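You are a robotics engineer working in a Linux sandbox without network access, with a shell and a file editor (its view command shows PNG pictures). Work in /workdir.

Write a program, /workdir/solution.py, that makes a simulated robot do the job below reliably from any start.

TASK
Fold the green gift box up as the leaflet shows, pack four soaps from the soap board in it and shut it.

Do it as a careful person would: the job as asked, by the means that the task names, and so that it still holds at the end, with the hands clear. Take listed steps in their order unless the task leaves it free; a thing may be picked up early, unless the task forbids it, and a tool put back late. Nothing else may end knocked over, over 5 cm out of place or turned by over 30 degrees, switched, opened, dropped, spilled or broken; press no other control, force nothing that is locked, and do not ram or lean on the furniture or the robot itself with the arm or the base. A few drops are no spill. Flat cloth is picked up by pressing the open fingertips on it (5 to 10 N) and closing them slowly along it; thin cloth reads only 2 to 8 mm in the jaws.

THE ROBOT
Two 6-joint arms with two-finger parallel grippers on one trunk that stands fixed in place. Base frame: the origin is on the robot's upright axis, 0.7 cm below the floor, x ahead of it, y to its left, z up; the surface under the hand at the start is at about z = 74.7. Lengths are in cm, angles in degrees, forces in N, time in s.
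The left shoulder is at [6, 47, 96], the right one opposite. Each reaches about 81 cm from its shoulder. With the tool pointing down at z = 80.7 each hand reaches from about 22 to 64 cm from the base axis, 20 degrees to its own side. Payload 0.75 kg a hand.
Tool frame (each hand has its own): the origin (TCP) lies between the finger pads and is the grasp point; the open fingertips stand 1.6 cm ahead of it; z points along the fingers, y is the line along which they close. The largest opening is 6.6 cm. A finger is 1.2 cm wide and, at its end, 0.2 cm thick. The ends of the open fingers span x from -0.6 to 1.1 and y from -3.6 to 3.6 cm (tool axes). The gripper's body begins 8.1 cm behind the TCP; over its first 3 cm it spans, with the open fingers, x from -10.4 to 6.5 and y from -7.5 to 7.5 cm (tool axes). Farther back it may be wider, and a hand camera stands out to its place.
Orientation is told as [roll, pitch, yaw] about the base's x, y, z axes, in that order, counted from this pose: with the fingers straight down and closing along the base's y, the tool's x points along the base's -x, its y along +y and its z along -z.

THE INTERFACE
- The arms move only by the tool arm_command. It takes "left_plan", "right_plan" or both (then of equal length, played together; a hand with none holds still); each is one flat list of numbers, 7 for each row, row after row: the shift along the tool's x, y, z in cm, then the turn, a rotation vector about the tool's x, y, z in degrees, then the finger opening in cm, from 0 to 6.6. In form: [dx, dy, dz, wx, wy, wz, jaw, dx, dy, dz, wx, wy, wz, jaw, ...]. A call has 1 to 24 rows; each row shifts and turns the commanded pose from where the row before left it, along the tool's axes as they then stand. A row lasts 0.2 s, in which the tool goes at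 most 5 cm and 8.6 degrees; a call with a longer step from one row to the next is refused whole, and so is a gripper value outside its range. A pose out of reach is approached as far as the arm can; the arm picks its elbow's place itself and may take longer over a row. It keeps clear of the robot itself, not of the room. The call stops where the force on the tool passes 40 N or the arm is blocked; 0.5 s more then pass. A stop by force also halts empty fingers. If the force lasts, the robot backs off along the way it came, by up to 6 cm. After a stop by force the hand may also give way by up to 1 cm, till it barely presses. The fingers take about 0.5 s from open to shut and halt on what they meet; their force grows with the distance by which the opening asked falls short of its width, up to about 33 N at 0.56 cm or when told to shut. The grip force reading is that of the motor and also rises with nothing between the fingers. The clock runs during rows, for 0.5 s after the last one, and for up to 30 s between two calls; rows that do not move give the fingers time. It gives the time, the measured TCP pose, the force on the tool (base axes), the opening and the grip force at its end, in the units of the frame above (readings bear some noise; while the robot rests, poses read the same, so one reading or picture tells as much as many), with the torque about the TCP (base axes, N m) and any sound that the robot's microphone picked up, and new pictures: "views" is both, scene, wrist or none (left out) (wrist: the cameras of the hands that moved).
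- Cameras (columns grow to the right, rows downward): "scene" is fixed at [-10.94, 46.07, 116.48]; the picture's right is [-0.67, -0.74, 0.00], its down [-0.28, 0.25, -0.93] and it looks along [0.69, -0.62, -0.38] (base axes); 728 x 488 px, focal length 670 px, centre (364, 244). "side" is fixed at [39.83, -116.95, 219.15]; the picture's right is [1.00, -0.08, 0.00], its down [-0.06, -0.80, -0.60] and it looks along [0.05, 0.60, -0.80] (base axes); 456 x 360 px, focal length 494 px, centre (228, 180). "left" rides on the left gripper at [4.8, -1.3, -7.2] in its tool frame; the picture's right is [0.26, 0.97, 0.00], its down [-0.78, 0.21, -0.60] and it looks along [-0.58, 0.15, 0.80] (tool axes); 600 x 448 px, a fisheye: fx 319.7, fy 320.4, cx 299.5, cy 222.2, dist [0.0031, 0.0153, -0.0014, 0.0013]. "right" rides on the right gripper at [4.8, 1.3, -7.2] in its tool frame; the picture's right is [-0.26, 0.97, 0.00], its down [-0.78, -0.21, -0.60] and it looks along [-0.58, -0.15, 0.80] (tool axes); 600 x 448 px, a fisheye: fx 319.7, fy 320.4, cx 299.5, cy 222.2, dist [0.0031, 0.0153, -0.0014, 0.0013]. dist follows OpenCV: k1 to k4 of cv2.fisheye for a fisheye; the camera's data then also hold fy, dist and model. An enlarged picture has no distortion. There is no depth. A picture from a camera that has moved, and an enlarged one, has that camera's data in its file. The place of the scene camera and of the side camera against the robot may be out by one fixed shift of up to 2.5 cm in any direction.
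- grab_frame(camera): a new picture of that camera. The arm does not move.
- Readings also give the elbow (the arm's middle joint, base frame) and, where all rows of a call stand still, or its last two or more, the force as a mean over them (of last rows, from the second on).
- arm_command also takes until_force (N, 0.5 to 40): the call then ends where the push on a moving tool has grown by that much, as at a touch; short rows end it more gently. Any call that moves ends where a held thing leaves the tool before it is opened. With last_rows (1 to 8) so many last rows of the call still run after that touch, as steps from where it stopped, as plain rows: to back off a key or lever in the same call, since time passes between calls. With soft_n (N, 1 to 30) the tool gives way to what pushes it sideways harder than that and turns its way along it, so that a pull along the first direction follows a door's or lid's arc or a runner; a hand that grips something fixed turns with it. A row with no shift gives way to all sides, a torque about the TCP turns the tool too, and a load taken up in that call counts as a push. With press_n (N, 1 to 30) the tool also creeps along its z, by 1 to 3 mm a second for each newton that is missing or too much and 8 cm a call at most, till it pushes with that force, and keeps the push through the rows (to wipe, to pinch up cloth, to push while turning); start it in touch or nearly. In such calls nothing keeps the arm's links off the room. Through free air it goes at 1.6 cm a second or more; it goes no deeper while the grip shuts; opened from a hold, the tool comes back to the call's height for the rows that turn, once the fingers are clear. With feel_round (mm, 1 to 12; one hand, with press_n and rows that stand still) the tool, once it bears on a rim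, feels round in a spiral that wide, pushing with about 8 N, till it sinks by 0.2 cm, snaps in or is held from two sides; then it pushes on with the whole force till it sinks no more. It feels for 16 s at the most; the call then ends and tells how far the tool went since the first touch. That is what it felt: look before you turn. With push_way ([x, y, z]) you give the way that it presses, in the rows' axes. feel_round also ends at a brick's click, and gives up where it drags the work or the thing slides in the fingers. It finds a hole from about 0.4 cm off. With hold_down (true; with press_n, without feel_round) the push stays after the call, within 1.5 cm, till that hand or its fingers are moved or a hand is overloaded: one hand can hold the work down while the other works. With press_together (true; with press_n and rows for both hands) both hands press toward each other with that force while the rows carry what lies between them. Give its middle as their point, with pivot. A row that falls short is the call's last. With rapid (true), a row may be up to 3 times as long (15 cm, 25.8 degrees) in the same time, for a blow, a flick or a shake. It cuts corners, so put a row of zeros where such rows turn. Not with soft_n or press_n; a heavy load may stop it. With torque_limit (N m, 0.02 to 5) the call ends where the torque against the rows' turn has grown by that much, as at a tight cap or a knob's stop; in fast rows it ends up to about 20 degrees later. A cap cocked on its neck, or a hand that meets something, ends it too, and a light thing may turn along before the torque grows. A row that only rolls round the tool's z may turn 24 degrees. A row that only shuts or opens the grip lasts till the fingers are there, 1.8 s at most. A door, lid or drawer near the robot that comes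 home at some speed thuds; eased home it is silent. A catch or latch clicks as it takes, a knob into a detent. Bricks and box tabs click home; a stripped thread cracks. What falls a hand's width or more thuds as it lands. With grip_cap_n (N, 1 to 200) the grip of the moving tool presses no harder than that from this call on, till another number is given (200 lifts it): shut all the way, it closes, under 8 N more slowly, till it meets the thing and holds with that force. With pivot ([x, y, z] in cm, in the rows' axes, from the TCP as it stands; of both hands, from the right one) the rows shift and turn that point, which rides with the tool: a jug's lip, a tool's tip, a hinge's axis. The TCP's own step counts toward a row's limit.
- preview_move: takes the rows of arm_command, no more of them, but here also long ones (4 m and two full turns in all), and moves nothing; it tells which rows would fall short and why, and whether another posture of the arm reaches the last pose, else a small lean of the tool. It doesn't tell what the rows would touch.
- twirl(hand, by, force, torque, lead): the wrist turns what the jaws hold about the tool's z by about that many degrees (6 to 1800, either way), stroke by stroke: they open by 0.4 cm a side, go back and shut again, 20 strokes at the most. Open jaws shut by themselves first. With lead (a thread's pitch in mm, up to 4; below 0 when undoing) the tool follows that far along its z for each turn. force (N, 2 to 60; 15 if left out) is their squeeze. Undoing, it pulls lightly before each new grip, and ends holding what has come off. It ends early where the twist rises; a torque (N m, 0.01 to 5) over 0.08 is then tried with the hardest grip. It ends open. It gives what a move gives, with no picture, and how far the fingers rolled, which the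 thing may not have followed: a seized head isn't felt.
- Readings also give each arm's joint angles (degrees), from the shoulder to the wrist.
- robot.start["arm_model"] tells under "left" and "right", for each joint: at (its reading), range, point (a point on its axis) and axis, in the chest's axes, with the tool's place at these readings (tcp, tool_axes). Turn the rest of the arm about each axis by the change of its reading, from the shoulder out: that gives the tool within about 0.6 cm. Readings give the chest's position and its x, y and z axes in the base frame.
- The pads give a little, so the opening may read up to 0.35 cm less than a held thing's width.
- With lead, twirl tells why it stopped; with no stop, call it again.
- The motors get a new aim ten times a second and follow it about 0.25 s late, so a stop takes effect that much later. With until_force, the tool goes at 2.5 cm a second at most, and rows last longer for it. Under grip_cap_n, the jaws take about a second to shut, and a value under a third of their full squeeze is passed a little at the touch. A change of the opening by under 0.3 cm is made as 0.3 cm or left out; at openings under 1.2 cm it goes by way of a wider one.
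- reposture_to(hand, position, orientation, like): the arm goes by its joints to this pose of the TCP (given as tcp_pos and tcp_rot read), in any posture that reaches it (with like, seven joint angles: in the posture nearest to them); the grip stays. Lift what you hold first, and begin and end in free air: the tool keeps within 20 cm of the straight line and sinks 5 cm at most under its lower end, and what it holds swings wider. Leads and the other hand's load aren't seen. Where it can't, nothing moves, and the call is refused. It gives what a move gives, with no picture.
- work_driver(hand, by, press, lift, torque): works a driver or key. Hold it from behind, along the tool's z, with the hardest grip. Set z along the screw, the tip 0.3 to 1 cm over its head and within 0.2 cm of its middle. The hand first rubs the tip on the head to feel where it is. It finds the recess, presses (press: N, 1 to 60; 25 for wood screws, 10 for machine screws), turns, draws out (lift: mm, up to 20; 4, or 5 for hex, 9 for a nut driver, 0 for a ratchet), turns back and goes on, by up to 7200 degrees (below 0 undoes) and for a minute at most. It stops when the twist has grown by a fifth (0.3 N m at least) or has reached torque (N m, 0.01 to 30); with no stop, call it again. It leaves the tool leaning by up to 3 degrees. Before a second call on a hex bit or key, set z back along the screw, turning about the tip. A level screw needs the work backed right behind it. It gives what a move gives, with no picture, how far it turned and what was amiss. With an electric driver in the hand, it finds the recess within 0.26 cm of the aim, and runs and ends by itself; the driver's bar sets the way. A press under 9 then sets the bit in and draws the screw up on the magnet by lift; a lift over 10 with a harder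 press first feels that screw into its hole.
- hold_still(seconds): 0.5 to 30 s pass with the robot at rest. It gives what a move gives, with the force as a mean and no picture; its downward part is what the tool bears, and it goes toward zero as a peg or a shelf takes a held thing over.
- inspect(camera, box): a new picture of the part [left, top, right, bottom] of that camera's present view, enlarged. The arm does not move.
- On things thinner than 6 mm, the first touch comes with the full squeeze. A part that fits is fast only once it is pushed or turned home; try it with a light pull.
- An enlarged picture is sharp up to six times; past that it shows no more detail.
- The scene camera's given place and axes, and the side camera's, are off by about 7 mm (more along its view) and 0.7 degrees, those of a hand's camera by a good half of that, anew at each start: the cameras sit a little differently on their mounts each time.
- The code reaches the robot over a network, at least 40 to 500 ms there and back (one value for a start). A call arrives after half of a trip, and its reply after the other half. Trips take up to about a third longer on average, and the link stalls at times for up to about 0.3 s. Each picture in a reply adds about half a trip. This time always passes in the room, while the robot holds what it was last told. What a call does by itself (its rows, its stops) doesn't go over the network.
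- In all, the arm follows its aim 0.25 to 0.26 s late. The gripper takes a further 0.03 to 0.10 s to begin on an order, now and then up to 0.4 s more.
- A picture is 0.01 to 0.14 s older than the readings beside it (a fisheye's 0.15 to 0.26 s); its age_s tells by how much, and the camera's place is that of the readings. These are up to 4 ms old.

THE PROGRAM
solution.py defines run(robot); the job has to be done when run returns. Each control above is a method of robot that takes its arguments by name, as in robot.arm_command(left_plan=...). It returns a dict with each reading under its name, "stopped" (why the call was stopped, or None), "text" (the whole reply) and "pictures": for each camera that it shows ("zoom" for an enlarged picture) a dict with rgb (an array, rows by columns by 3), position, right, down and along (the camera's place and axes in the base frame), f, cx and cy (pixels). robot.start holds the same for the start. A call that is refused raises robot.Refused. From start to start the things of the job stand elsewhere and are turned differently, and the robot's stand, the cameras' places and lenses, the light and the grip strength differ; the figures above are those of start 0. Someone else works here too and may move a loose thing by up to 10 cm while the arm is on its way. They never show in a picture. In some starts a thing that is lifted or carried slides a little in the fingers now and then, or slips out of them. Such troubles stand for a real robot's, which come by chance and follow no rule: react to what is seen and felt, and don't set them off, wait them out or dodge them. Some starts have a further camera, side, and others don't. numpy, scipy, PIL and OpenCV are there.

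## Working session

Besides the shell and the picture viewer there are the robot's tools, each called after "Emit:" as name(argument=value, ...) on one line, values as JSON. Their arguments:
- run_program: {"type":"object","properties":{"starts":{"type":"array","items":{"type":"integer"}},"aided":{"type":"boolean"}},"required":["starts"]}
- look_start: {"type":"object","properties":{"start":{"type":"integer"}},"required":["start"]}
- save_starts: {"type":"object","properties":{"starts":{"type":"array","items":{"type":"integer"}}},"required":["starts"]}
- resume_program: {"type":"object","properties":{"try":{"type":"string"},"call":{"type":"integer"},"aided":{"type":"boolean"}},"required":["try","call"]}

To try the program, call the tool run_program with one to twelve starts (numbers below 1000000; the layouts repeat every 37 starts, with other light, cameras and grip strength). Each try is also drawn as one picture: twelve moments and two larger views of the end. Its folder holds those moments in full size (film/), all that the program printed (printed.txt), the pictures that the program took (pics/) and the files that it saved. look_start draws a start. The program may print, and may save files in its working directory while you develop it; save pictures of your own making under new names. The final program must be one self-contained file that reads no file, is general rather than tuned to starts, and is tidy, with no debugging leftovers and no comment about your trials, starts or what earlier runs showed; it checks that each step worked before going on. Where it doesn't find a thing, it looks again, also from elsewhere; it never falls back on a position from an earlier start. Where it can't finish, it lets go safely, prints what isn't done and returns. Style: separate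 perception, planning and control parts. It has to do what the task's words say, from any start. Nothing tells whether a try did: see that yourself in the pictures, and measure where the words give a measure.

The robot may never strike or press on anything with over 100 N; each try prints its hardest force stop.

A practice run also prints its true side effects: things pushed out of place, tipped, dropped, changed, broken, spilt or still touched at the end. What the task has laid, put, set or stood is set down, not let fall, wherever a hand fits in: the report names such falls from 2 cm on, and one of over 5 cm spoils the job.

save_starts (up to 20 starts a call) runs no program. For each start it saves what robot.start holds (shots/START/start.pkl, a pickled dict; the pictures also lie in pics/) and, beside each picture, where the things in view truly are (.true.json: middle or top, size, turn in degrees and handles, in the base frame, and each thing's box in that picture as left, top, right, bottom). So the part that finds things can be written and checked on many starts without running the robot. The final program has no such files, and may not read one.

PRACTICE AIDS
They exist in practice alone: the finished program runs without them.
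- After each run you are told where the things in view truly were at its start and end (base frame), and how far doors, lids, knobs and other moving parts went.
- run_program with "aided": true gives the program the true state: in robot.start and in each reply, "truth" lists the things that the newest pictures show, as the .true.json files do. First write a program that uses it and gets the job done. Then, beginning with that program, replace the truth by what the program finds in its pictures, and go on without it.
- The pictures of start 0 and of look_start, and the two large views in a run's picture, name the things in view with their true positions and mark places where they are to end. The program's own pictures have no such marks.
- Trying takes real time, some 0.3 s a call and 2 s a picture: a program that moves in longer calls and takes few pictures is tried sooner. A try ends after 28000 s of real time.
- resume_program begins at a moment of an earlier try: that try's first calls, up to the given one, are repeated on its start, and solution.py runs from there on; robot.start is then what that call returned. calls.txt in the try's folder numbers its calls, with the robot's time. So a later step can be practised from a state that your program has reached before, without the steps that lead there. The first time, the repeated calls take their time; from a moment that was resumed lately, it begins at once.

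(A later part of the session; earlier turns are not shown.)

Emit:
run_program(starts=[327990,801065,278740,752669,608252,423742,318454,929260,196677,847656,31392,998898])

```text
start 327990: the program ran to its end; ended at 2249 s after 1128 calls; force stops 0; side effects: none; picture: runs/104_start327990/film.png
truly, at the start (base frame, cm): green gift box middle [35.2, -16.0, 74.5], turned 163.0 degrees; soap middle [36.6, 11.9, 76.2], turned 102.0 degrees; green gift box inside top [35.1, -16.1, 74.7], turned 163.0 degrees; soap middle [58.5, 18.1, 76.2], turned 106.0 degrees; soap middle [51.3, 15.5, 76.2], turned 101.0 degrees; soap middle [43.7, 14.5, 76.2], turned 105.0 degrees; green gift box left side middle [47.1, -19.6, 74.5], turned to 0.0 degrees (shut 90.0, open 0.0); green gift box front wall middle [38.4, -5.5, 74.5], turned to -0.0 degrees (shut 90.0, open 0.0); green gift box back wall middle [32.0, -26.4, 74.5], turned to -0.0 degrees (shut 90.0, open 0.0); green gift box left front ear middle [50.2, -9.3, 74.5], turned to -0.0 degrees (shut 90.0, open 0.0); green gift box wall top middle [39.3, -2.6, 74.5], turned to -0.0 degrees (shut 90.0, open 0.0); green gift box left back ear middle [43.9, -29.9, 74.5], turned to 0.0 degrees (shut 90.0, open 0.0); green gift box inner wall middle [40.2, 0.3, 74.5], turned to -0.0 degrees (shut 90.0, open 0.0); green gift box right side middle [23.3, -12.3, 74.5], turned to 0.0 degrees (shut 90.0, open 0.0); green gift box right front ear middle [26.5, -2.0, 74.5], turned to -0.0 degrees (shut 90.0, open 0.0); soap board middle [47.5, 15.0, 74.8], turned 104.0 degrees
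truly, at the end (base frame, cm): green gift box inside top [36.7, -17.7, 74.7], turned 167.0 degrees; green gift box back wall middle [34.8, -25.5, 77.3], turned to 87.8 degrees (shut 90.0, open 0.0); green gift box lid middle [36.6, -18.2, 79.9], turned to 93.1 degrees (shut 90.0, open 0.0); green gift box right lid wing middle [28.0, -15.8, 77.8], turned to 97.9 degrees (shut 90.0, open 0.0); gift box leaflet middle [64.8, -40.8, 87.6], turned -117.0 degrees; green gift box left side middle [46.2, -19.8, 77.3], turned to 89.7 degrees (shut 90.0, open 0.0); green gift box right side middle [27.4, -15.2, 77.3], turned to 89.7 degrees (shut 90.0, open 0.0)
truly, parts that move: green gift box left side turns from 90 (shut) to 0 (open) degrees: 0 at the start, 0 to 149.6 on the way, 89.7 at the end; green gift box front wall turns from 90 (shut) to 0 (open) degrees: -0 at the start, -1.2 to 90.5 on the way, 89.6 at the end; green gift box back wall turns from 90 (shut) to 0 (open) degrees: -0 at the start, -2 to 90.5 on the way, 87.8 at the end; green gift box left front ear turns from 90 (shut) to 0 (open) degrees: -0 at the start, -32.5 to 137.5 on the way, 89.6 at the end; green gift box wall top turns from 90 (shut) to 0 (open) degrees: -0 at the start, -0.1 to 81.1 on the way, 77.2 at the end; green gift box left back ear turns from 90 (shut) to 0 (open) degrees: 0 at the start, -32.9 to 144.3 on the way, 90.5 at the end; green gift box inner wall turns from 90 (shut) to 0 (open) degrees: -0 at the start, -0 to 124.2 on the way, 101.9 at the end; green gift box right side turns from 90 (shut) to 0 (open) degrees: 0 at the start, 0 to 151.8 on the way, 89.7 at the end

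start 801065: the program ran to its end; ended at 3197 s after 1387 calls; force stops 0; side effects: none; picture: runs/104_start801065/film.png
truly, at the start (base frame, cm): green gift box middle [56.1, -18.6, 73.9], turned -108.0 degrees; soap middle [41.9, 16.9, 75.5], turned 130.0 degrees; green gift box inside top [56.3, -18.7, 74.0], turned -108.0 degrees; soap middle [35.9, 12.2, 75.5], turned 134.0 degrees; soap middle [46.9, 22.7, 75.5], turned 135.0 degrees; soap middle [30.9, 6.4, 75.5], turned 131.0 degrees; green gift box right front ear middle [42.1, -27.2, 73.9], turned to -0.0 degrees (shut 90.0, open 0.0); green gift box wall top middle [42.7, -14.4, 73.9], turned to -0.0 degrees (shut 90.0, open 0.0); green gift box front wall middle [45.7, -15.3, 73.9], turned to -0.0 degrees (shut 90.0, open 0.0); green gift box inner wall middle [39.9, -13.5, 73.9], turned to -0.0 degrees (shut 90.0, open 0.0); green gift box right side middle [52.3, -30.5, 73.9], turned to 0.0 degrees (shut 90.0, open 0.0); green gift box left front ear middle [49.6, -3.6, 73.9], turned to -0.0 degrees (shut 90.0, open 0.0); green gift box left side middle [59.9, -6.8, 73.9], turned to 0.0 degrees (shut 90.0, open 0.0); green gift box right back ear middle [62.6, -33.7, 73.9], turned to 0.0 degrees (shut 90.0, open 0.0); soap board middle [38.9, 14.5, 74.1], turned 133.0 degrees; green gift box back wall middle [66.5, -21.9, 73.9], turned to -0.0 degrees (shut 90.0, open 0.0)
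truly, at the end (base frame, cm): green gift box middle [43.5, -10.9, 73.9], turned 168.0 degrees; orange towel middle [59.3, 43.0, 76.4], its own corners [[70.5, 36.8, 73.9], [55.3, 40.9, 74.1], [60.0, 48.7, 77.5], [66.9, 39.2, 78.0]], 17% lying open; green gift box back wall middle [41.8, -18.9, 76.7], turned to 87.8 degrees (shut 90.0, open 0.0); green gift box left back ear middle [48.4, -20.0, 76.7], turned to 89.5 degrees (shut 90.0, open 0.0)
truly, parts that move: green gift box right front ear turns from 90 (shut) to 0 (open) degrees: -0 at the start, -26.9 to 140.5 on the way, 89.6 at the end; green gift box wall top turns from 90 (shut) to 0 (open) degrees: -0 at the start, -1.5 to 80.9 on the way, 78.5 at the end; green gift box front wall turns from 90 (shut) to 0 (open) degrees: -0 at the start, -2.3 to 90.5 on the way, 89.6 at the end; green gift box inner wall turns from 90 (shut) to 0 (open) degrees: -0 at the start, -0 to 124.7 on the way, 100.6 at the end; green gift box right side turns from 90 (shut) to 0 (open) degrees: 0 at the start, 0 to 147.6 on the way, 89.6 at the end; green gift box left front ear turns from 90 (shut) to 0 (open) degrees: -0 at the start, -20 to 140.8 on the way, 89.6 at the end; green gift box left side turns from 90 (shut) to 0 (open) degrees: 0 at the start, 0 to 145.2 on the way, 89.6 at the end; green gift box right back ear turns from 90 (shut) to 0 (open) degrees: 0 at the start, -27.2 to 147.6 on the way, 89.5 at the end

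start 278740: the program ran to its end; ended at 2364 s after 1068 calls; force stops 0; side effects: none; picture: runs/104_start278740/film.png
truly, at the start (base frame, cm): green gift box middle [46.5, -9.1, 74.8], turned -172.0 degrees; soap middle [39.2, 24.8, 76.5], turned 114.0 degrees; green gift box inside top [46.5, -9.3, 75.0], turned -172.0 degrees; soap middle [46.5, 27.0, 76.5], turned 110.0 degrees; soap middle [53.2, 30.6, 76.5], turned 115.0 degrees; soap middle [32.5, 21.1, 76.5], turned 111.0 degrees; green gift box right side middle [34.2, -10.9, 74.8], turned to 0.0 degrees (shut 90.0, open 0.0); green gift box right front ear middle [32.7, -0.3, 74.8], turned to -0.0 degrees (shut 90.0, open 0.0); green gift box front wall middle [44.9, 1.7, 74.8], turned to -0.0 degrees (shut 90.0, open 0.0); green gift box wall top middle [44.5, 4.7, 74.8], turned to -0.0 degrees (shut 90.0, open 0.0); green gift box right back ear middle [35.7, -21.5, 74.8], turned to 0.0 degrees (shut 90.0, open 0.0); green gift box inner wall middle [44.0, 7.7, 74.8], turned to -0.0 degrees (shut 90.0, open 0.0); soap board middle [42.9, 25.9, 75.1], turned 113.0 degrees; green gift box back wall middle [48.0, -19.9, 74.8], turned to -0.0 degrees (shut 90.0, open 0.0); green gift box left side middle [58.8, -7.4, 74.8], turned to 0.0 degrees (shut 90.0, open 0.0); green gift box left front ear middle [57.2, 3.3, 74.8], turned to -0.0 degrees (shut 90.0, open 0.0)
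truly, at the end (base frame, cm): green gift box inside top [38.6, -14.9, 75.0], turned -178.0 degrees; green gift box right back ear middle [32.2, -22.9, 77.6], turned to 89.5 degrees (shut 90.0, open 0.0); green gift box back wall middle [39.0, -23.0, 77.6], turned to 87.8 degrees (shut 90.0, open 0.0); soap board middle [42.9, 25.9, 75.1], turned 113.0 degrees; green gift box lid middle [38.7, -15.5, 80.2], turned to 93.3 degrees (shut 90.0, open 0.0); green gift box right lid wing middle [29.4, -15.5, 78.1], turned to 89.7 degrees (shut 90.0, open 0.0); green gift box right side middle [29.0, -15.1, 77.6], turned to 89.7 degrees (shut 90.0, open 0.0)
truly, parts that move: green gift box right side turns from 90 (shut) to 0 (open) degrees: 0 at the start, 0 to 151.9 on the way, 89.7 at the end; green gift box right front ear turns from 90 (shut) to 0 (open) degrees: -0 at the start, -40.9 to 144.2 on the way, 89.6 at the end; green gift box front wall turns from 90 (shut) to 0 (open) degrees: -0 at the start, -0.2 to 90.5 on the way, 89.6 at the end; green gift box wall top turns from 90 (shut) to 0 (open) degrees: -0 at the start, -0.1 to 80.5 on the way, 80.1 at the end; green gift box right back ear turns from 90 (shut) to 0 (open) degrees: 0 at the start, -41.2 to 149.7 on the way, 89.5 at the end; green gift box inner wall turns from 90 (shut) to 0 (open) degrees: -0 at the start, -0 to 125 on the way, 99 at the end; green gift box back wall turns from 90 (shut) to 0 (open) degrees: -0 at the start, -2 to 90.5 on the way, 87.8 at the end; green gift box left side turns from 90 (shut) to 0 (open) degrees: 0 at the start, 0 to 145.9 on the way, 89.7 at the end

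start 752669: the program ran to its end; ended at 2529 s after 1148 calls; force stops 0; side effects: none; picture: runs/104_start752669/film.png
truly, at the start (base frame, cm): green gift box middle [30.5, -13.0, 74.7], turned -153.0 degrees; soap middle [45.5, 22.1, 76.3], turned 86.0 degrees; green gift box inside top [30.5, -13.2, 74.8], turned -153.0 degrees; soap middle [37.9, 23.1, 76.3], turned 90.0 degrees; soap middle [53.1, 22.7, 76.3], turned 91.0 degrees; soap middle [30.3, 22.5, 76.3], turned 87.0 degrees; soap board middle [41.7, 22.6, 74.9], turned 89.0 degrees; green gift box front wall middle [25.4, -3.3, 74.7], turned to -0.0 degrees (shut 90.0, open 0.0); green gift box wall top middle [24.0, -0.6, 74.7], turned to -0.0 degrees (shut 90.0, open 0.0); green gift box inner wall middle [22.6, 2.1, 74.7], turned to -0.0 degrees (shut 90.0, open 0.0); green gift box left front ear middle [36.5, 2.2, 74.7], turned to -0.0 degrees (shut 90.0, open 0.0); green gift box right front ear middle [14.5, -9.2, 74.7], turned to -0.0 degrees (shut 90.0, open 0.0); green gift box left side middle [41.5, -7.3, 74.7], turned to 0.0 degrees (shut 90.0, open 0.0); green gift box right side middle [19.4, -18.8, 74.7], turned to 0.0 degrees (shut 90.0, open 0.0); green gift box back wall middle [35.5, -22.7, 74.7], turned to -0.0 degrees (shut 90.0, open 0.0); green gift box left back ear middle [46.4, -16.9, 74.7], turned to 0.0 degrees (shut 90.0, open 0.0)
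truly, at the end (base frame, cm): green gift box middle [40.6, -14.4, 74.7], turned 175.0 degrees; green gift box inside top [40.6, -14.6, 74.8], turned 175.0 degrees; green gift box right back ear middle [33.2, -21.7, 77.5], turned to 89.5 degrees (shut 90.0, open 0.0); green gift box back wall middle [39.9, -22.7, 77.5], turned to 87.8 degrees (shut 90.0, open 0.0); soap board middle [41.7, 22.6, 74.9], turned 89.0 degrees; green gift box lid middle [40.5, -15.1, 80.0], turned to 94.0 degrees (shut 90.0, open 0.0); green gift box right lid wing middle [31.7, -14.1, 77.8], turned to 97.6 degrees (shut 90.0, open 0.0); green gift box right side middle [31.0, -13.6, 77.5], turned to 89.7 degrees (shut 90.0, open 0.0)
truly, parts that move: green gift box front wall turns from 90 (shut) to 0 (open) degrees: -0 at the start, -0.3 to 90.5 on the way, 89.6 at the end; green gift box wall top turns from 90 (shut) to 0 (open) degrees: -0 at the start, -0.1 to 80.6 on the way, 78 at the end; green gift box inner wall turns from 90 (shut) to 0 (open) degrees: -0 at the start, -0 to 127.7 on the way, 101.1 at the end; green gift box left front ear turns from 90 (shut) to 0 (open) degrees: -0 at the start, -22.7 to 137.7 on the way, 89.7 at the end; green gift box right front ear turns from 90 (shut) to 0 (open) degrees: -0 at the start, -49 to 144.4 on the way, 89.6 at the end; green gift box left side turns from 90 (shut) to 0 (open) degrees: 0 at the start, 0 to 146.2 on the way, 89.7 at the end; green gift box right side turns from 90 (shut) to 0 (open) degrees: 0 at the start, 0 to 154.3 on the way, 89.7 at the end; green gift box back wall turns from 90 (shut) to 0 (open) degrees: -0 at the start, -1.9 to 90.5 on the way, 87.8 at the end

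start 608252: the program ran to its end; ended at 2327 s after 1134 calls; force stops 0; side effects: none; picture: runs/104_start608252/film.png
truly, at the start (base frame, cm): green gift box middle [36.2, -20.9, 73.6], turned 148.0 degrees; soap middle [54.6, 5.6, 75.3], turned 30.0 degrees; green gift box inside top [36.1, -21.0, 73.8], turned 148.0 degrees; soap middle [47.5, 19.1, 75.3], turned 29.0 degrees; soap middle [50.4, 12.0, 75.3], turned 25.0 degrees; soap middle [43.3, 25.4, 75.3], turned 26.0 degrees; green gift box front wall middle [42.0, -11.6, 73.6], turned to -0.0 degrees (shut 90.0, open 0.0); green gift box wall top middle [43.6, -9.0, 73.6], turned to -0.0 degrees (shut 90.0, open 0.0); green gift box right side middle [25.6, -14.3, 73.6], turned to -0.0 degrees (shut 90.0, open 0.0); soap board middle [48.9, 15.5, 73.9], turned 28.0 degrees; green gift box left side middle [46.7, -27.4, 73.6], turned to -0.0 degrees (shut 90.0, open 0.0); green gift box back wall middle [30.4, -30.2, 73.6], turned to -0.0 degrees (shut 90.0, open 0.0); green gift box right front ear middle [31.3, -5.2, 73.6], turned to -0.0 degrees (shut 90.0, open 0.0); green gift box inner wall middle [45.2, -6.4, 73.6], turned to -0.0 degrees (shut 90.0, open 0.0); green gift box left front ear middle [52.4, -18.3, 73.6], turned to -0.0 degrees (shut 90.0, open 0.0); green gift box right back ear middle [20.0, -23.5, 73.6], turned to 0.0 degrees (shut 90.0, open 0.0)
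truly, at the end (base frame, cm): green gift box middle [38.7, -9.8, 73.6], turned 155.0 degrees; green gift box inside top [38.6, -10.0, 73.8], turned 155.0 degrees; green gift box back wall middle [35.2, -17.3, 76.4], turned to 87.9 degrees (shut 90.0, open 0.0)
truly, parts that move: green gift box front wall turns from 90 (shut) to 0 (open) degrees: -0 at the start, -0.6 to 90.5 on the way, 89.7 at the end; green gift box wall top turns from 90 (shut) to 0 (open) degrees: -0 at the start, -0.2 to 81.5 on the way, 76.1 at the end; green gift box right side turns from 90 (shut) to 0 (open) degrees: -0 at the start, -0 to 154.5 on the way, 89.7 at the end; green gift box left side turns from 90 (shut) to 0 (open) degrees: -0 at the start, -0 to 152.5 on the way, 89.7 at the end; green gift box back wall turns from 90 (shut) to 0 (open) degrees: -0 at the start, -1 to 90.5 on the way, 87.9 at the end; green gift box right front ear turns from 90 (shut) to 0 (open) degrees: -0 at the start, -49.7 to 146.7 on the way, 89.6 at the end; green gift box inner wall turns from 90 (shut) to 0 (open) degrees: -0 at the start, -0 to 124.4 on the way, 102.9 at the end; green gift box left front ear turns from 90 (shut) to 0 (open) degrees: -0 at the start, -42.8 to 140.3 on the way, 89.6 at the end

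start 423742: the program ran to its end; ended at 704 s after 285 calls; force stops 1, the hardest at 40 N; side effects: none; picture: runs/104_start423742/film.png
truly, at the start (base frame, cm): green gift box middle [32.1, -19.0, 74.5], turned 174.0 degrees; soap middle [49.8, 6.4, 76.2], turned 40.0 degrees; green gift box inside top [32.1, -19.2, 74.7], turned 174.0 degrees; soap middle [39.4, 17.5, 76.2], turned 41.0 degrees; soap middle [45.2, 12.5, 76.2], turned 44.0 degrees; soap middle [55.6, 1.4, 76.2], turned 45.0 degrees; soap board middle [47.5, 9.4, 74.8], turned 43.0 degrees; green gift box inner wall middle [34.0, -2.1, 74.5], turned to -0.0 degrees (shut 90.0, open 0.0); green gift box wall top middle [33.7, -5.1, 74.5], turned to -0.0 degrees (shut 90.0, open 0.0); green gift box back wall middle [30.9, -29.9, 74.5], turned to -0.0 degrees (shut 90.0, open 0.0); green gift box left side middle [44.4, -20.4, 74.5], turned to 0.0 degrees (shut 90.0, open 0.0); green gift box front wall middle [33.3, -8.1, 74.5], turned to -0.0 degrees (shut 90.0, open 0.0); green gift box left back ear middle [43.2, -31.1, 74.5], turned to 0.0 degrees (shut 90.0, open 0.0); green gift box left front ear middle [45.6, -9.7, 74.5], turned to -0.0 degrees (shut 90.0, open 0.0); green gift box right side middle [19.8, -17.6, 74.5], turned to 0.0 degrees (shut 90.0, open 0.0); green gift box right back ear middle [18.6, -28.3, 74.5], turned to 0.0 degrees (shut 90.0, open 0.0)
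truly, at the end (base frame, cm): green gift box middle [36.1, -65.9, 75.6], turned 117.0 degrees; soap middle [49.8, 6.4, 76.2], turned 40.0 degrees; green gift box inside top [35.9, -66.0, 75.8], turned 117.0 degrees; soap middle [39.4, 17.5, 76.2], turned 41.0 degrees; soap middle [45.2, 12.5, 76.2], turned 44.0 degrees; soap middle [55.6, 1.4, 76.2], turned 45.0 degrees; green gift box right side middle [31.0, -55.4, 77.5], turned to 42.8 degrees (shut 90.0, open 0.0); green gift box right front ear middle [40.5, -50.6, 76.4], turned to 0.3 degrees (shut 90.0, open 0.0); green gift box right back ear middle [21.4, -60.3, 78.6], turned to 0.3 degrees (shut 90.0, open 0.0); green gift box front wall middle [45.8, -61.0, 74.7], turned to 3.0 degrees (shut 90.0, open 0.0); green gift box wall top middle [48.5, -59.6, 74.5], turned to 1.6 degrees (shut 90.0, open 0.0); green gift box back wall middle [26.4, -70.8, 76.1], turned to -14.2 degrees (shut 90.0, open 0.0); green gift box inner wall middle [51.2, -58.2, 74.5], turned to 1.3 degrees (shut 90.0, open 0.0); green gift box right lid wing middle [11.7, -65.6, 75.2], turned to 0.8 degrees (shut 90.0, open 0.0); green gift box left side middle [40.8, -74.5, 78.4], turned to 87.1 degrees (shut 90.0, open 0.0); green gift box left front ear middle [50.6, -70.4, 77.3], turned to -15.8 degrees (shut 90.0, open 0.0)
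truly, parts that move: green gift box inner wall turns from 90 (shut) to 0 (open) degrees: -0 at the start, -0 to 1.3 on the way, 1.3 at the end; green gift box wall top turns from 90 (shut) to 0 (open) degrees: -0 at the start, -0 to 1.6 on the way, 1.6 at the end; green gift box back wall turns from 90 (shut) to 0 (open) degrees: -0 at the start, -66.5 to 0.1 on the way, -14.2 at the end; green gift box left side turns from 90 (shut) to 0 (open) degrees: 0 at the start, 0 to 150.4 on the way, 87.1 at the end; green gift box front wall turns from 90 (shut) to 0 (open) degrees: -0 at the start, -0 to 3 on the way, 3 at the end; green gift box left back ear turns from 90 (shut) to 0 (open) degrees: 0 at the start, -36 to 0 on the way, -11.1 at the end; green gift box left front ear turns from 90 (shut) to 0 (open) degrees: -0 at the start, -35.7 to -0 on the way, -15.8 at the end; green gift box right side turns from 90 (shut) to 0 (open) degrees: 0 at the start, 0 to 92.9 on the way, 42.8 at the end
Could not raise the sides: the box cannot be made out. Not done: raise the sides, fold the ears in, crease the inner wall, roll the front wall over and lock it, crease the lid's flap, fold the lid's wings, raise the back wall, pack the soaps, shut the lid.

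start 318454: the program ran to its end; ended at 2603 s after 1166 calls; force stops 1, the hardest at 40 N; side effects: none; picture: runs/104_start318454/film.png
truly, at the start (base frame, cm): green gift box middle [32.8, -36.0, 73.5], turned 179.0 degrees; soap middle [53.3, -2.1, 75.2], turned -115.0 degrees; green gift box inside top [32.8, -36.2, 73.7], turned 179.0 degrees; soap middle [39.3, 3.8, 75.2], turned -116.0 degrees; soap middle [32.0, 6.1, 75.2], turned -111.0 degrees; soap middle [46.0, 0.1, 75.2], turned -112.0 degrees; green gift box front wall middle [33.1, -25.1, 73.5], turned to -0.0 degrees (shut 90.0, open 0.0); green gift box wall top middle [33.1, -22.0, 73.5], turned to -0.0 degrees (shut 90.0, open 0.0); green gift box right side middle [20.4, -35.7, 73.5], turned to -0.0 degrees (shut 90.0, open 0.0); soap board middle [42.6, 2.0, 73.8], turned -113.0 degrees; green gift box inner wall middle [33.2, -19.0, 73.5], turned to -0.0 degrees (shut 90.0, open 0.0); green gift box right front ear middle [20.7, -24.9, 73.5], turned to -0.0 degrees (shut 90.0, open 0.0); green gift box left side middle [45.2, -36.3, 73.5], turned to 0.0 degrees (shut 90.0, open 0.0); green gift box left front ear middle [45.5, -25.6, 73.5], turned to -0.0 degrees (shut 90.0, open 0.0); green gift box back wall middle [32.5, -46.9, 73.5], turned to -0.0 degrees (shut 90.0, open 0.0); green gift box right back ear middle [20.1, -46.4, 73.5], turned to 0.0 degrees (shut 90.0, open 0.0)
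truly, at the end (base frame, cm): green gift box middle [37.5, -18.5, 73.5], turned 175.0 degrees; green gift box inside top [37.5, -18.7, 73.7], turned 175.0 degrees; green gift box back wall middle [36.9, -26.8, 76.3], turned to 87.8 degrees (shut 90.0, open 0.0); green gift box lid middle [37.5, -19.2, 78.8], turned to 93.9 degrees (shut 90.0, open 0.0); green gift box right lid wing middle [28.5, -18.3, 76.7], turned to 95.5 degrees (shut 90.0, open 0.0); green gift box right side middle [27.9, -17.8, 76.3], turned to 89.6 degrees (shut 90.0, open 0.0); green gift box left lid wing middle [46.5, -19.7, 76.7], turned to 95.7 degrees (shut 90.0, open 0.0); green gift box left side middle [47.2, -19.3, 76.3], turned to 89.6 degrees (shut 90.0, open 0.0)
truly, parts that move: green gift box front wall turns from 90 (shut) to 0 (open) degrees: -0 at the start, -1 to 90.4 on the way, 89.7 at the end; green gift box wall top turns from 90 (shut) to 0 (open) degrees: -0 at the start, -0.2 to 80.3 on the way, 73.3 at the end; green gift box right side turns from 90 (shut) to 0 (open) degrees: -0 at the start, -0 to 144.4 on the way, 89.6 at the end; green gift box inner wall turns from 90 (shut) to 0 (open) degrees: -0 at the start, -0 to 125.9 on the way, 105.6 at the end; green gift box right front ear turns from 90 (shut) to 0 (open) degrees: -0 at the start, -18 to 143.8 on the way, 89.6 at the end; green gift box left side turns from 90 (shut) to 0 (open) degrees: 0 at the start, 0 to 144.8 on the way, 89.6 at the end; green gift box left front ear turns from 90 (shut) to 0 (open) degrees: -0 at the start, -19.1 to 147.3 on the way, 89.6 at the end; green gift box back wall turns from 90 (shut) to 0 (open) degrees: -0 at the start, -1.7 to 90.5 on the way, 87.8 at the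 end

start 929260: the program ran to its end; ended at 2250 s after 1108 calls; force stops 0; side effects: none; picture: runs/104_start929260/film.png
truly, at the start (base frame, cm): green gift box middle [44.1, -23.9, 75.1], turned 156.0 degrees; soap middle [54.9, 22.3, 76.8], turned 121.0 degrees; green gift box inside top [44.0, -24.1, 75.3], turned 156.0 degrees; soap middle [41.7, 14.9, 76.8], turned 120.0 degrees; soap middle [35.4, 10.4, 76.8], turned 117.0 degrees; soap middle [48.7, 17.9, 76.8], turned 116.0 degrees; soap board middle [45.2, 16.4, 75.4], turned 119.0 degrees; green gift box right side middle [32.7, -18.8, 75.1], turned to 0.0 degrees (shut 90.0, open 0.0); green gift box right front ear middle [37.2, -9.0, 75.1], turned to -0.0 degrees (shut 90.0, open 0.0); green gift box right back ear middle [28.4, -28.7, 75.1], turned to 0.0 degrees (shut 90.0, open 0.0); green gift box front wall middle [48.5, -13.9, 75.1], turned to -0.0 degrees (shut 90.0, open 0.0); green gift box wall top middle [49.8, -11.1, 75.1], turned to -0.0 degrees (shut 90.0, open 0.0); green gift box inner wall middle [51.0, -8.3, 75.1], turned to -0.0 degrees (shut 90.0, open 0.0); green gift box back wall middle [39.6, -33.9, 75.1], turned to -0.0 degrees (shut 90.0, open 0.0); green gift box right lid wing middle [24.9, -39.1, 75.1], turned to 0.0 degrees (shut 90.0, open 0.0)
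truly, at the end (base frame, cm): green gift box inside top [38.1, -16.4, 75.3], turned -170.0 degrees; green gift box right back ear middle [32.8, -25.1, 77.9], turned to 89.5 degrees (shut 90.0, open 0.0); green gift box back wall middle [39.5, -24.4, 77.9], turned to 87.8 degrees (shut 90.0, open 0.0); green gift box right lid wing middle [29.3, -18.2, 78.3], turned to 96.4 degrees (shut 90.0, open 0.0); green gift box lid middle [38.2, -16.9, 80.4], turned to 93.9 degrees (shut 90.0, open 0.0); green gift box right side middle [28.6, -17.9, 77.9], turned to 89.7 degrees (shut 90.0, open 0.0); green gift box left lid wing middle [47.0, -15.1, 78.2], turned to 95.2 degrees (shut 90.0, open 0.0)
truly, parts that move: green gift box right side turns from 90 (shut) to 0 (open) degrees: 0 at the start, 0 to 153.5 on the way, 89.7 at the end; green gift box right front ear turns from 90 (shut) to 0 (open) degrees: -0 at the start, -46.5 to 141.6 on the way, 89.6 at the end; green gift box right back ear turns from 90 (shut) to 0 (open) degrees: 0 at the start, -46.8 to 148.4 on the way, 89.5 at the end; green gift box front wall turns from 90 (shut) to 0 (open) degrees: -0 at the start, -1.4 to 90.5 on the way, 89.6 at the end; green gift box wall top turns from 90 (shut) to 0 (open) degrees: -0 at the start, -0.2 to 81.4 on the way, 77.5 at the end; green gift box inner wall turns from 90 (shut) to 0 (open) degrees: -0 at the start, -0 to 125.2 on the way, 101.5 at the end; green gift box back wall turns from 90 (shut) to 0 (open) degrees: -0 at the start, -1.8 to 90.5 on the way, 87.8 at the end; green gift box right lid wing turns from 90 (shut) to 0 (open) degrees: 0 at the start, 0 to 163.1 on the way, 96.4 at the end

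start 196677: the program ran to its end; ended at 2329 s after 1183 calls; force stops 0; side effects: none; picture: runs/104_start196677/film.png
truly, at the start (base frame, cm): green gift box middle [35.2, -16.0, 73.2], turned 163.0 degrees; soap middle [36.6, 11.9, 74.9], turned 102.0 degrees; green gift box inside top [35.1, -16.1, 73.4], turned 163.0 degrees; soap middle [58.5, 18.1, 74.9], turned 106.0 degrees; soap middle [51.3, 15.5, 74.9], turned 101.0 degrees; soap middle [43.7, 14.5, 74.9], turned 105.0 degrees; green gift box front wall middle [38.4, -5.5, 73.2], turned to -0.0 degrees (shut 90.0, open 0.0); green gift box inner wall middle [40.2, 0.3, 73.2], turned to -0.0 degrees (shut 90.0, open 0.0); green gift box wall top middle [39.3, -2.6, 73.2], turned to -0.0 degrees (shut 90.0, open 0.0); green gift box right side middle [23.3, -12.3, 73.2], turned to 0.0 degrees (shut 90.0, open 0.0); soap board middle [47.5, 15.0, 73.5], turned 104.0 degrees; green gift box right front ear middle [26.5, -2.0, 73.2], turned to -0.0 degrees (shut 90.0, open 0.0); green gift box back wall middle [32.0, -26.4, 73.2], turned to -0.0 degrees (shut 90.0, open 0.0); green gift box left side middle [47.1, -19.6, 73.2], turned to 0.0 degrees (shut 90.0, open 0.0); green gift box left front ear middle [50.2, -9.3, 73.2], turned to -0.0 degrees (shut 90.0, open 0.0); green gift box right back ear middle [20.2, -22.6, 73.2], turned to 0.0 degrees (shut 90.0, open 0.0)
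truly, at the end (base frame, cm): green gift box middle [39.6, -7.9, 73.2], turned 159.0 degrees; green gift box inside top [39.5, -8.0, 73.4], turned 159.0 degrees; gift box leaflet middle [64.8, -40.8, 86.3], turned -117.0 degrees; green gift box back wall middle [36.7, -15.6, 76.0], turned to 87.9 degrees (shut 90.0, open 0.0)
truly, parts that move: green gift box front wall turns from 90 (shut) to 0 (open) degrees: -0 at the start, -0.8 to 90.5 on the way, 89.6 at the end; green gift box inner wall turns from 90 (shut) to 0 (open) degrees: -0 at the start, -0 to 123 on the way, 101.9 at the end; green gift box wall top turns from 90 (shut) to 0 (open) degrees: -0 at the start, -0.1 to 80.5 on the way, 77.2 at the end; green gift box right side turns from 90 (shut) to 0 (open) degrees: 0 at the start, 0 to 146.5 on the way, 89.7 at the end; green gift box right front ear turns from 90 (shut) to 0 (open) degrees: -0 at the start, -23.7 to 138.5 on the way, 89.6 at the end; green gift box back wall turns from 90 (shut) to 0 (open) degrees: -0 at the start, -1.6 to 90.5 on the way, 87.9 at the end; green gift box left side turns from 90 (shut) to 0 (open) degrees: 0 at the start, 0 to 148.5 on the way, 89.7 at the end; green gift box left front ear turns from 90 (shut) to 0 (open) degrees: -0 at the start, -28.2 to 140.3 on the way, 89.6 at the end

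start 847656: the program ran to its end; ended at 2219 s after 1114 calls; force stops 0; side effects: none; picture: runs/104_start847656/film.png
truly, at the start (base frame, cm): green gift box middle [43.4, -15.8, 74.4], turned -176.0 degrees; soap middle [34.0, 29.3, 76.0], turned 42.0 degrees; green gift box inside top [43.4, -16.0, 74.5], turned -176.0 degrees; soap middle [39.8, 24.4, 76.0], turned 45.0 degrees; soap middle [44.5, 18.4, 76.0], turned 41.0 degrees; soap middle [50.4, 13.5, 76.0], turned 46.0 degrees; green gift box right front ear middle [30.2, -6.1, 74.4], turned to -0.0 degrees (shut 90.0, open 0.0); green gift box right side middle [31.0, -16.8, 74.4], turned to 0.0 degrees (shut 90.0, open 0.0); green gift box front wall middle [42.5, -4.9, 74.4], turned to -0.0 degrees (shut 90.0, open 0.0); green gift box wall top middle [42.3, -1.8, 74.4], turned to -0.0 degrees (shut 90.0, open 0.0); soap board middle [42.2, 21.4, 74.6], turned 44.0 degrees; green gift box inner wall middle [42.0, 1.2, 74.4], turned to -0.0 degrees (shut 90.0, open 0.0); green gift box right back ear middle [31.8, -27.5, 74.4], turned to 0.0 degrees (shut 90.0, open 0.0); green gift box back wall middle [44.2, -26.7, 74.4], turned to -0.0 degrees (shut 90.0, open 0.0); green gift box left front ear middle [54.9, -4.1, 74.4], turned to -0.0 degrees (shut 90.0, open 0.0); green gift box left side middle [55.7, -14.8, 74.4], turned to 0.0 degrees (shut 90.0, open 0.0)
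truly, at the end (base frame, cm): green gift box middle [37.5, -14.2, 74.4], turned 180.0 degrees; green gift box inside top [37.5, -14.3, 74.5], turned 180.0 degrees; green gift box right back ear middle [30.7, -22.0, 77.2], turned to 89.5 degrees (shut 90.0, open 0.0); green gift box back wall middle [37.4, -22.4, 77.2], turned to 87.8 degrees (shut 90.0, open 0.0); green gift box lid middle [37.5, -14.9, 79.8], turned to 93.1 degrees (shut 90.0, open 0.0); soap board middle [42.2, 21.4, 74.6], turned 44.0 degrees; green gift box right lid wing middle [28.5, -14.5, 77.7], turned to 96.8 degrees (shut 90.0, open 0.0); green gift box right side middle [27.8, -14.1, 77.2], turned to 89.7 degrees (shut 90.0, open 0.0)
truly, parts that move: green gift box right front ear turns from 90 (shut) to 0 (open) degrees: -0 at the start, -27.9 to 140.4 on the way, 89.6 at the end; green gift box right side turns from 90 (shut) to 0 (open) degrees: 0 at the start, 0 to 148.3 on the way, 89.7 at the end; green gift box front wall turns from 90 (shut) to 0 (open) degrees: -0 at the start, -1 to 90.5 on the way, 89.6 at the end; green gift box wall top turns from 90 (shut) to 0 (open) degrees: -0 at the start, -0.1 to 80.9 on the way, 78.3 at the end; green gift box inner wall turns from 90 (shut) to 0 (open) degrees: -0 at the start, -0 to 127.3 on the way, 100.8 at the end; green gift box right back ear turns from 90 (shut) to 0 (open) degrees: 0 at the start, -28.2 to 147.4 on the way, 89.5 at the end; green gift box back wall turns from 90 (shut) to 0 (open) degrees: -0 at the start, -2 to 90.5 on the way, 87.8 at the end; green gift box left front ear turns from 90 (shut) to 0 (open) degrees: -0 at the start, -23 to 136.8 on the way, 89.6 at the end

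start 31392: the program ran to its end; ended at 111 s after 58 calls; force stops 0; side effects: none; picture: runs/104_start31392/film.png
truly, at the start (base frame, cm): green gift box middle [67.0, -27.8, 74.8], turned -134.0 degrees; soap middle [36.9, 14.0, 76.5], turned -123.0 degrees; green gift box inside top [67.2, -27.9, 75.0], turned -134.0 degrees; soap middle [56.0, 1.5, 76.5], turned -127.0 degrees; soap middle [49.3, 5.2, 76.5], turned -124.0 degrees; soap middle [43.6, 10.3, 76.5], turned -128.0 degrees; green gift box right front ear middle [50.7, -29.2, 74.8], turned to -0.0 degrees (shut 90.0, open 0.0); green gift box right side middle [58.4, -36.7, 74.8], turned to 0.0 degrees (shut 90.0, open 0.0); green gift box inner wall middle [54.8, -15.9, 74.8], turned to -0.0 degrees (shut 90.0, open 0.0); green gift box wall top middle [57.0, -18.1, 74.8], turned to -0.0 degrees (shut 90.0, open 0.0); green gift box front wall middle [59.2, -20.2, 74.8], turned to -0.0 degrees (shut 90.0, open 0.0); green gift box right back ear middle [66.1, -44.2, 74.8], turned to 0.0 degrees (shut 90.0, open 0.0); soap board middle [46.4, 7.7, 75.1], turned -125.0 degrees; green gift box left front ear middle [68.0, -11.4, 74.8], turned to -0.0 degrees (shut 90.0, open 0.0); green gift box back wall middle [74.9, -35.4, 74.8], turned to -0.0 degrees (shut 90.0, open 0.0); green gift box left side middle [75.7, -18.9, 74.8], turned to 0.0 degrees (shut 90.0, open 0.0)
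truly, at the end (base frame, cm): green gift box middle [67.0, -27.8, 74.8], turned -134.0 degrees; soap middle [36.9, 14.0, 76.5], turned -123.0 degrees; green gift box inside top [67.2, -27.9, 75.0], turned -134.0 degrees; soap middle [56.0, 1.5, 76.5], turned -127.0 degrees; soap middle [49.3, 5.2, 76.5], turned -124.0 degrees; soap middle [43.6, 10.3, 76.5], turned -128.0 degrees; green gift box right front ear middle [50.7, -29.2, 74.8], turned to -0.0 degrees (shut 90.0, open 0.0); green gift box right side middle [58.4, -36.7, 74.8], turned to 0.0 degrees (shut 90.0, open 0.0)
truly, parts that move: green gift box right front ear turns from 90 (shut) to 0 (open) degrees: -0 at the start, -0 to -0 on the way, -0 at the end; green gift box right side turns from 90 (shut) to 0 (open) degrees: 0 at the start, 0 to 0 on the way, 0 at the end; green gift box inner wall turns from 90 (shut) to 0 (open) degrees: -0 at the start, -0 to -0 on the way, -0 at the end; green gift box wall top turns from 90 (shut) to 0 (open) degrees: -0 at the start, -0 to -0 on the way, -0 at the end; green gift box front wall turns from 90 (shut) to 0 (open) degrees: -0 at the start, -0 to -0 on the way, -0 at the end; green gift box right back ear turns from 90 (shut) to 0 (open) degrees: 0 at the start, 0 to 0 on the way, 0 at the end; green gift box left front ear turns from 90 (shut) to 0 (open) degrees: -0 at the start, -0 to -0 on the way, -0 at the end; green gift box back wall turns from 90 (shut) to 0 (open) degrees: -0 at the start, -0 to -0 on the way, -0 at the end
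Could not raise the sides: the hands have no room. Not done: raise the sides, fold the ears in, crease the inner wall, roll the front wall over and lock it, crease the lid's flap, fold the lid's wings, raise the back wall, pack the soaps, shut the lid.

start 998898: the program ran to its end; ended at 2290 s after 1116 calls; force stops 0; side effects: none; picture: runs/104_start998898/film.png
truly, at the start (base frame, cm): green gift box middle [36.2, -20.9, 74.9], turned 148.0 degrees; soap middle [54.6, 5.6, 76.5], turned 30.0 degrees; green gift box inside top [36.1, -21.0, 75.0], turned 148.0 degrees; soap middle [47.5, 19.1, 76.5], turned 29.0 degrees; soap middle [50.3, 12.0, 76.5], turned 25.0 degrees; soap middle [43.3, 25.4, 76.5], turned 26.0 degrees; green gift box right side middle [25.6, -14.3, 74.9], turned to -0.0 degrees (shut 90.0, open 0.0); soap board middle [48.9, 15.5, 75.1], turned 28.0 degrees; green gift box right front ear middle [31.3, -5.2, 74.9], turned to -0.0 degrees (shut 90.0, open 0.0); green gift box right back ear middle [20.0, -23.5, 74.9], turned to 0.0 degrees (shut 90.0, open 0.0); green gift box front wall middle [42.0, -11.6, 74.9], turned to -0.0 degrees (shut 90.0, open 0.0); green gift box wall top middle [43.6, -9.0, 74.9], turned to -0.0 degrees (shut 90.0, open 0.0); green gift box inner wall middle [45.2, -6.4, 74.9], turned to -0.0 degrees (shut 90.0, open 0.0); green gift box back wall middle [30.4, -30.2, 74.9], turned to -0.0 degrees (shut 90.0, open 0.0); green gift box right lid wing middle [15.1, -33.3, 74.9], turned to 0.0 degrees (shut 90.0, open 0.0); green gift box left side middle [46.7, -27.4, 74.9], turned to -0.0 degrees (shut 90.0, open 0.0)
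truly, at the end (base frame, cm): green gift box inside top [37.3, -15.3, 75.0], turned 160.0 degrees; green gift box back wall middle [34.6, -22.9, 77.6], turned to 87.8 degrees (shut 90.0, open 0.0); green gift box lid middle [37.2, -15.8, 80.2], turned to 93.8 degrees (shut 90.0, open 0.0); green gift box left lid wing middle [45.9, -18.6, 78.0], turned to 89.5 degrees (shut 90.0, open 0.0); green gift box left side middle [46.5, -18.3, 77.6], turned to 89.7 degrees (shut 90.0, open 0.0); green gift box right lid wing middle [28.9, -12.5, 78.0], turned to 97.6 degrees (shut 90.0, open 0.0); green gift box right side middle [28.3, -11.9, 77.6], turned to 89.7 degrees (shut 90.0, open 0.0)
truly, parts that move: green gift box right side turns from 90 (shut) to 0 (open) degrees: -0 at the start, -0 to 153.1 on the way, 89.7 at the end; green gift box right front ear turns from 90 (shut) to 0 (open) degrees: -0 at the start, -45.1 to 142.4 on the way, 89.6 at the end; green gift box right back ear turns from 90 (shut) to 0 (open) degrees: 0 at the start, -45.4 to 146.7 on the way, 89.5 at the end; green gift box front wall turns from 90 (shut) to 0 (open) degrees: -0 at the start, -1 to 90.5 on the way, 89.6 at the end; green gift box wall top turns from 90 (shut) to 0 (open) degrees: -0 at the start, -0.2 to 80.4 on the way, 78.6 at the end; green gift box inner wall turns from 90 (shut) to 0 (open) degrees: -0 at the start, -0 to 123.5 on the way, 100.5 at the end; green gift box back wall turns from 90 (shut) to 0 (open) degrees: -0 at the start, -1.3 to 90.5 on the way, 87.8 at the end; green gift box right lid wing turns from 90 (shut) to 0 (open) degrees: 0 at the start, 0 to 165.6 on the way, 97.6 at the end
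```

```bash
cd /workdir; ls runs/104_start423742 runs/104_start423742/film; cat > dev/ends.py <<'P'
import glob,sys,cv2,numpy as np
ims=[]
for d in sorted(glob.glob('/workdir/runs/%s_*'%sys.argv[1])):
    f=sorted(glob.glob(d+'/pics/*scene.png'),key=lambda f:int(f.split('/')[-1].split('_')[0]))
    im=cv2.resize(cv2.imread(f[-1]),(400,268),interpolation=cv2.INTER_AREA);cv2.putText(im,d.split('start')[-1]+' '+f[-1].split('/')[-1][:4],(5,262),0,.6,(0,0,255),2);ims.append(im)
while len(ims)%4: ims.append(0*ims[0])
cv2.imwrite('/workdir/pics/m.png',np.vstack([np.hstack(ims[i:i+4]) for i in range(0,len(ims),4)]))
P
ls runs/104_start801065/pics | tail -4; ls runs/104_start801065/pics | wc -l; python3 dev/ends.py 104
```

```text
runs/104_start423742:
calls.txt
film
film.png
pics
printed.txt
solution.py

runs/104_start423742/film:
00_0s.png
01_32s.png
02_88s.png
03_138s.png
04_224s.png
05_277s.png
06_359s.png
07_408s.png
08_460s.png
09_545s.png
10_668s.png
11_704s.png
993_side.json
993_side.png
994_right.json
994_right.png
1142
```

View /workdir/runs/104_start423742/film.png

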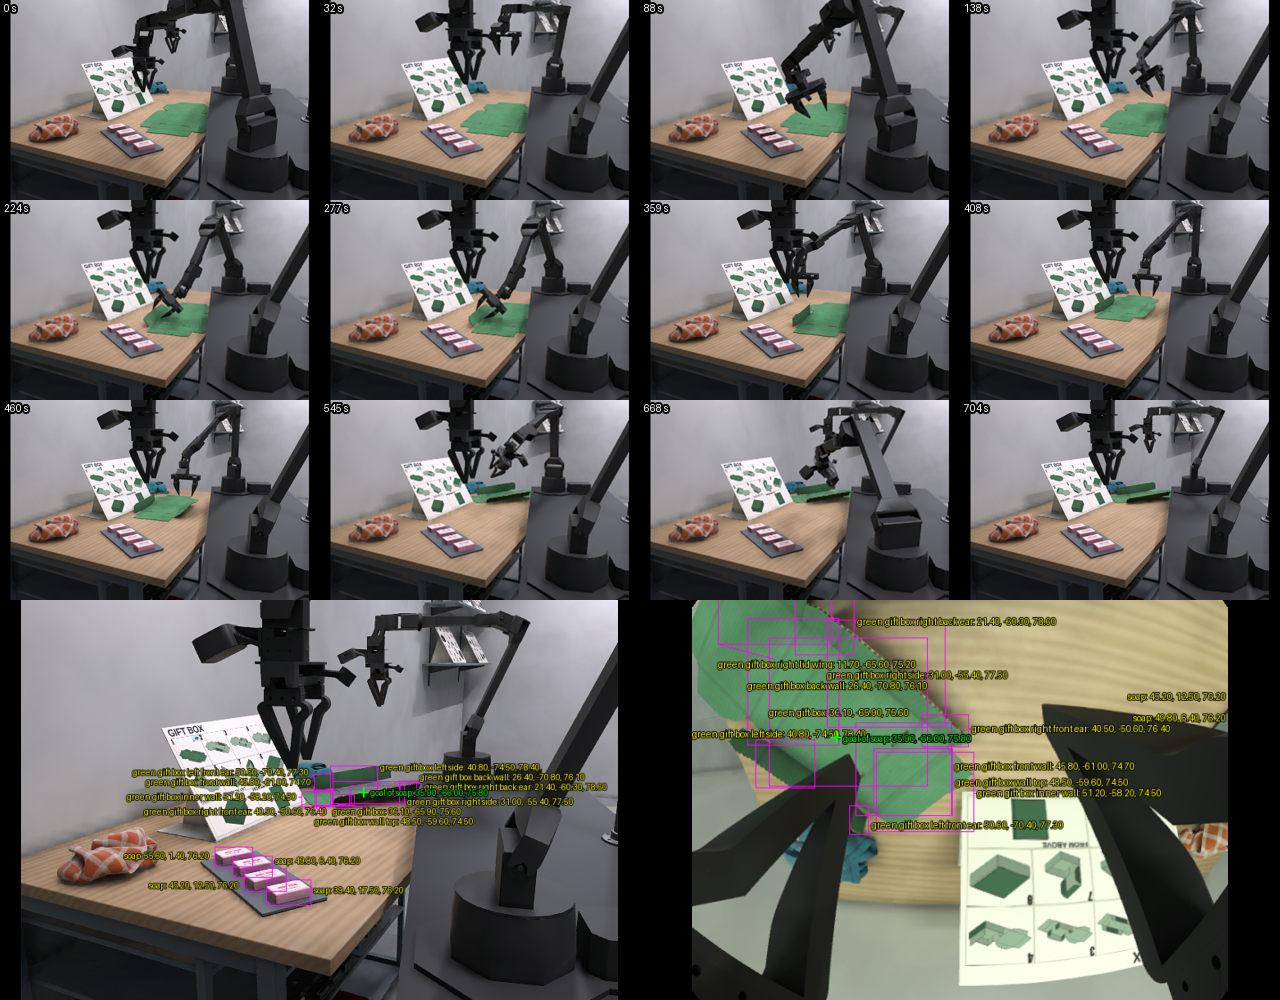

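```bash
cd /workdir && awk '{ if ($0 ~ /./) print }' runs/104_start423742/calls.txt | sed -n '168,215p' | cut -c1-260; ls runs/104_start423742/pics | grep png | sort -n | awk -F_ '$1>170 && $1<220' | tr '\n' ' '
```

```text
168 376.5 s arm_command
169 378.4 s arm_command
170 378.6 s grab_frame
171 379.0 s grab_frame
172 379.3 s grab_frame
173 383.4 s arm_command
174 383.6 s grab_frame
175 383.9 s grab_frame
176 384.3 s grab_frame
177 386.9 s arm_command
178 388.8 s arm_command
179 394.8 s arm_command
180 396.9 s arm_command
181 398.4 s arm_command
182 400.0 s arm_command
183 402.6 s arm_command
184 404.5 s arm_command
185 404.7 s grab_frame
186 405.1 s grab_frame
187 405.4 s grab_frame
188 408.2 s arm_command
189 408.4 s grab_frame
190 408.8 s grab_frame
191 409.2 s grab_frame
192 411.8 s arm_command
193 413.5 s arm_command
194 419.4 s arm_command
195 421.6 s arm_command
196 423.4 s arm_command
197 425.0 s arm_command
198 427.6 s arm_command
199 429.5 s arm_command
200 429.7 s grab_frame
201 430.1 s grab_frame
202 430.4 s grab_frame
203 433.4 s arm_command
204 433.6 s grab_frame
205 434.0 s grab_frame
206 434.3 s grab_frame
207 436.9 s arm_command
208 438.7 s arm_command
209 444.6 s arm_command
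210 446.7 s arm_command
211 448.1 s arm_command
212 449.4 s arm_command
213 451.9 s arm_command
214 453.9 s arm_command
215 454.1 s grab_frame
172_scene.png 173_side.png 174_right.png 184_scene.png 185_side.png 186_right.png 188_scene.png 189_side.png 190_right.png 198_scene.png 199_side.png 200_right.png 202_scene.png 203_side.png 204_right.png 214_scene.png 215_side.png 216_right.png 218_scene.png 219_side.png 
```

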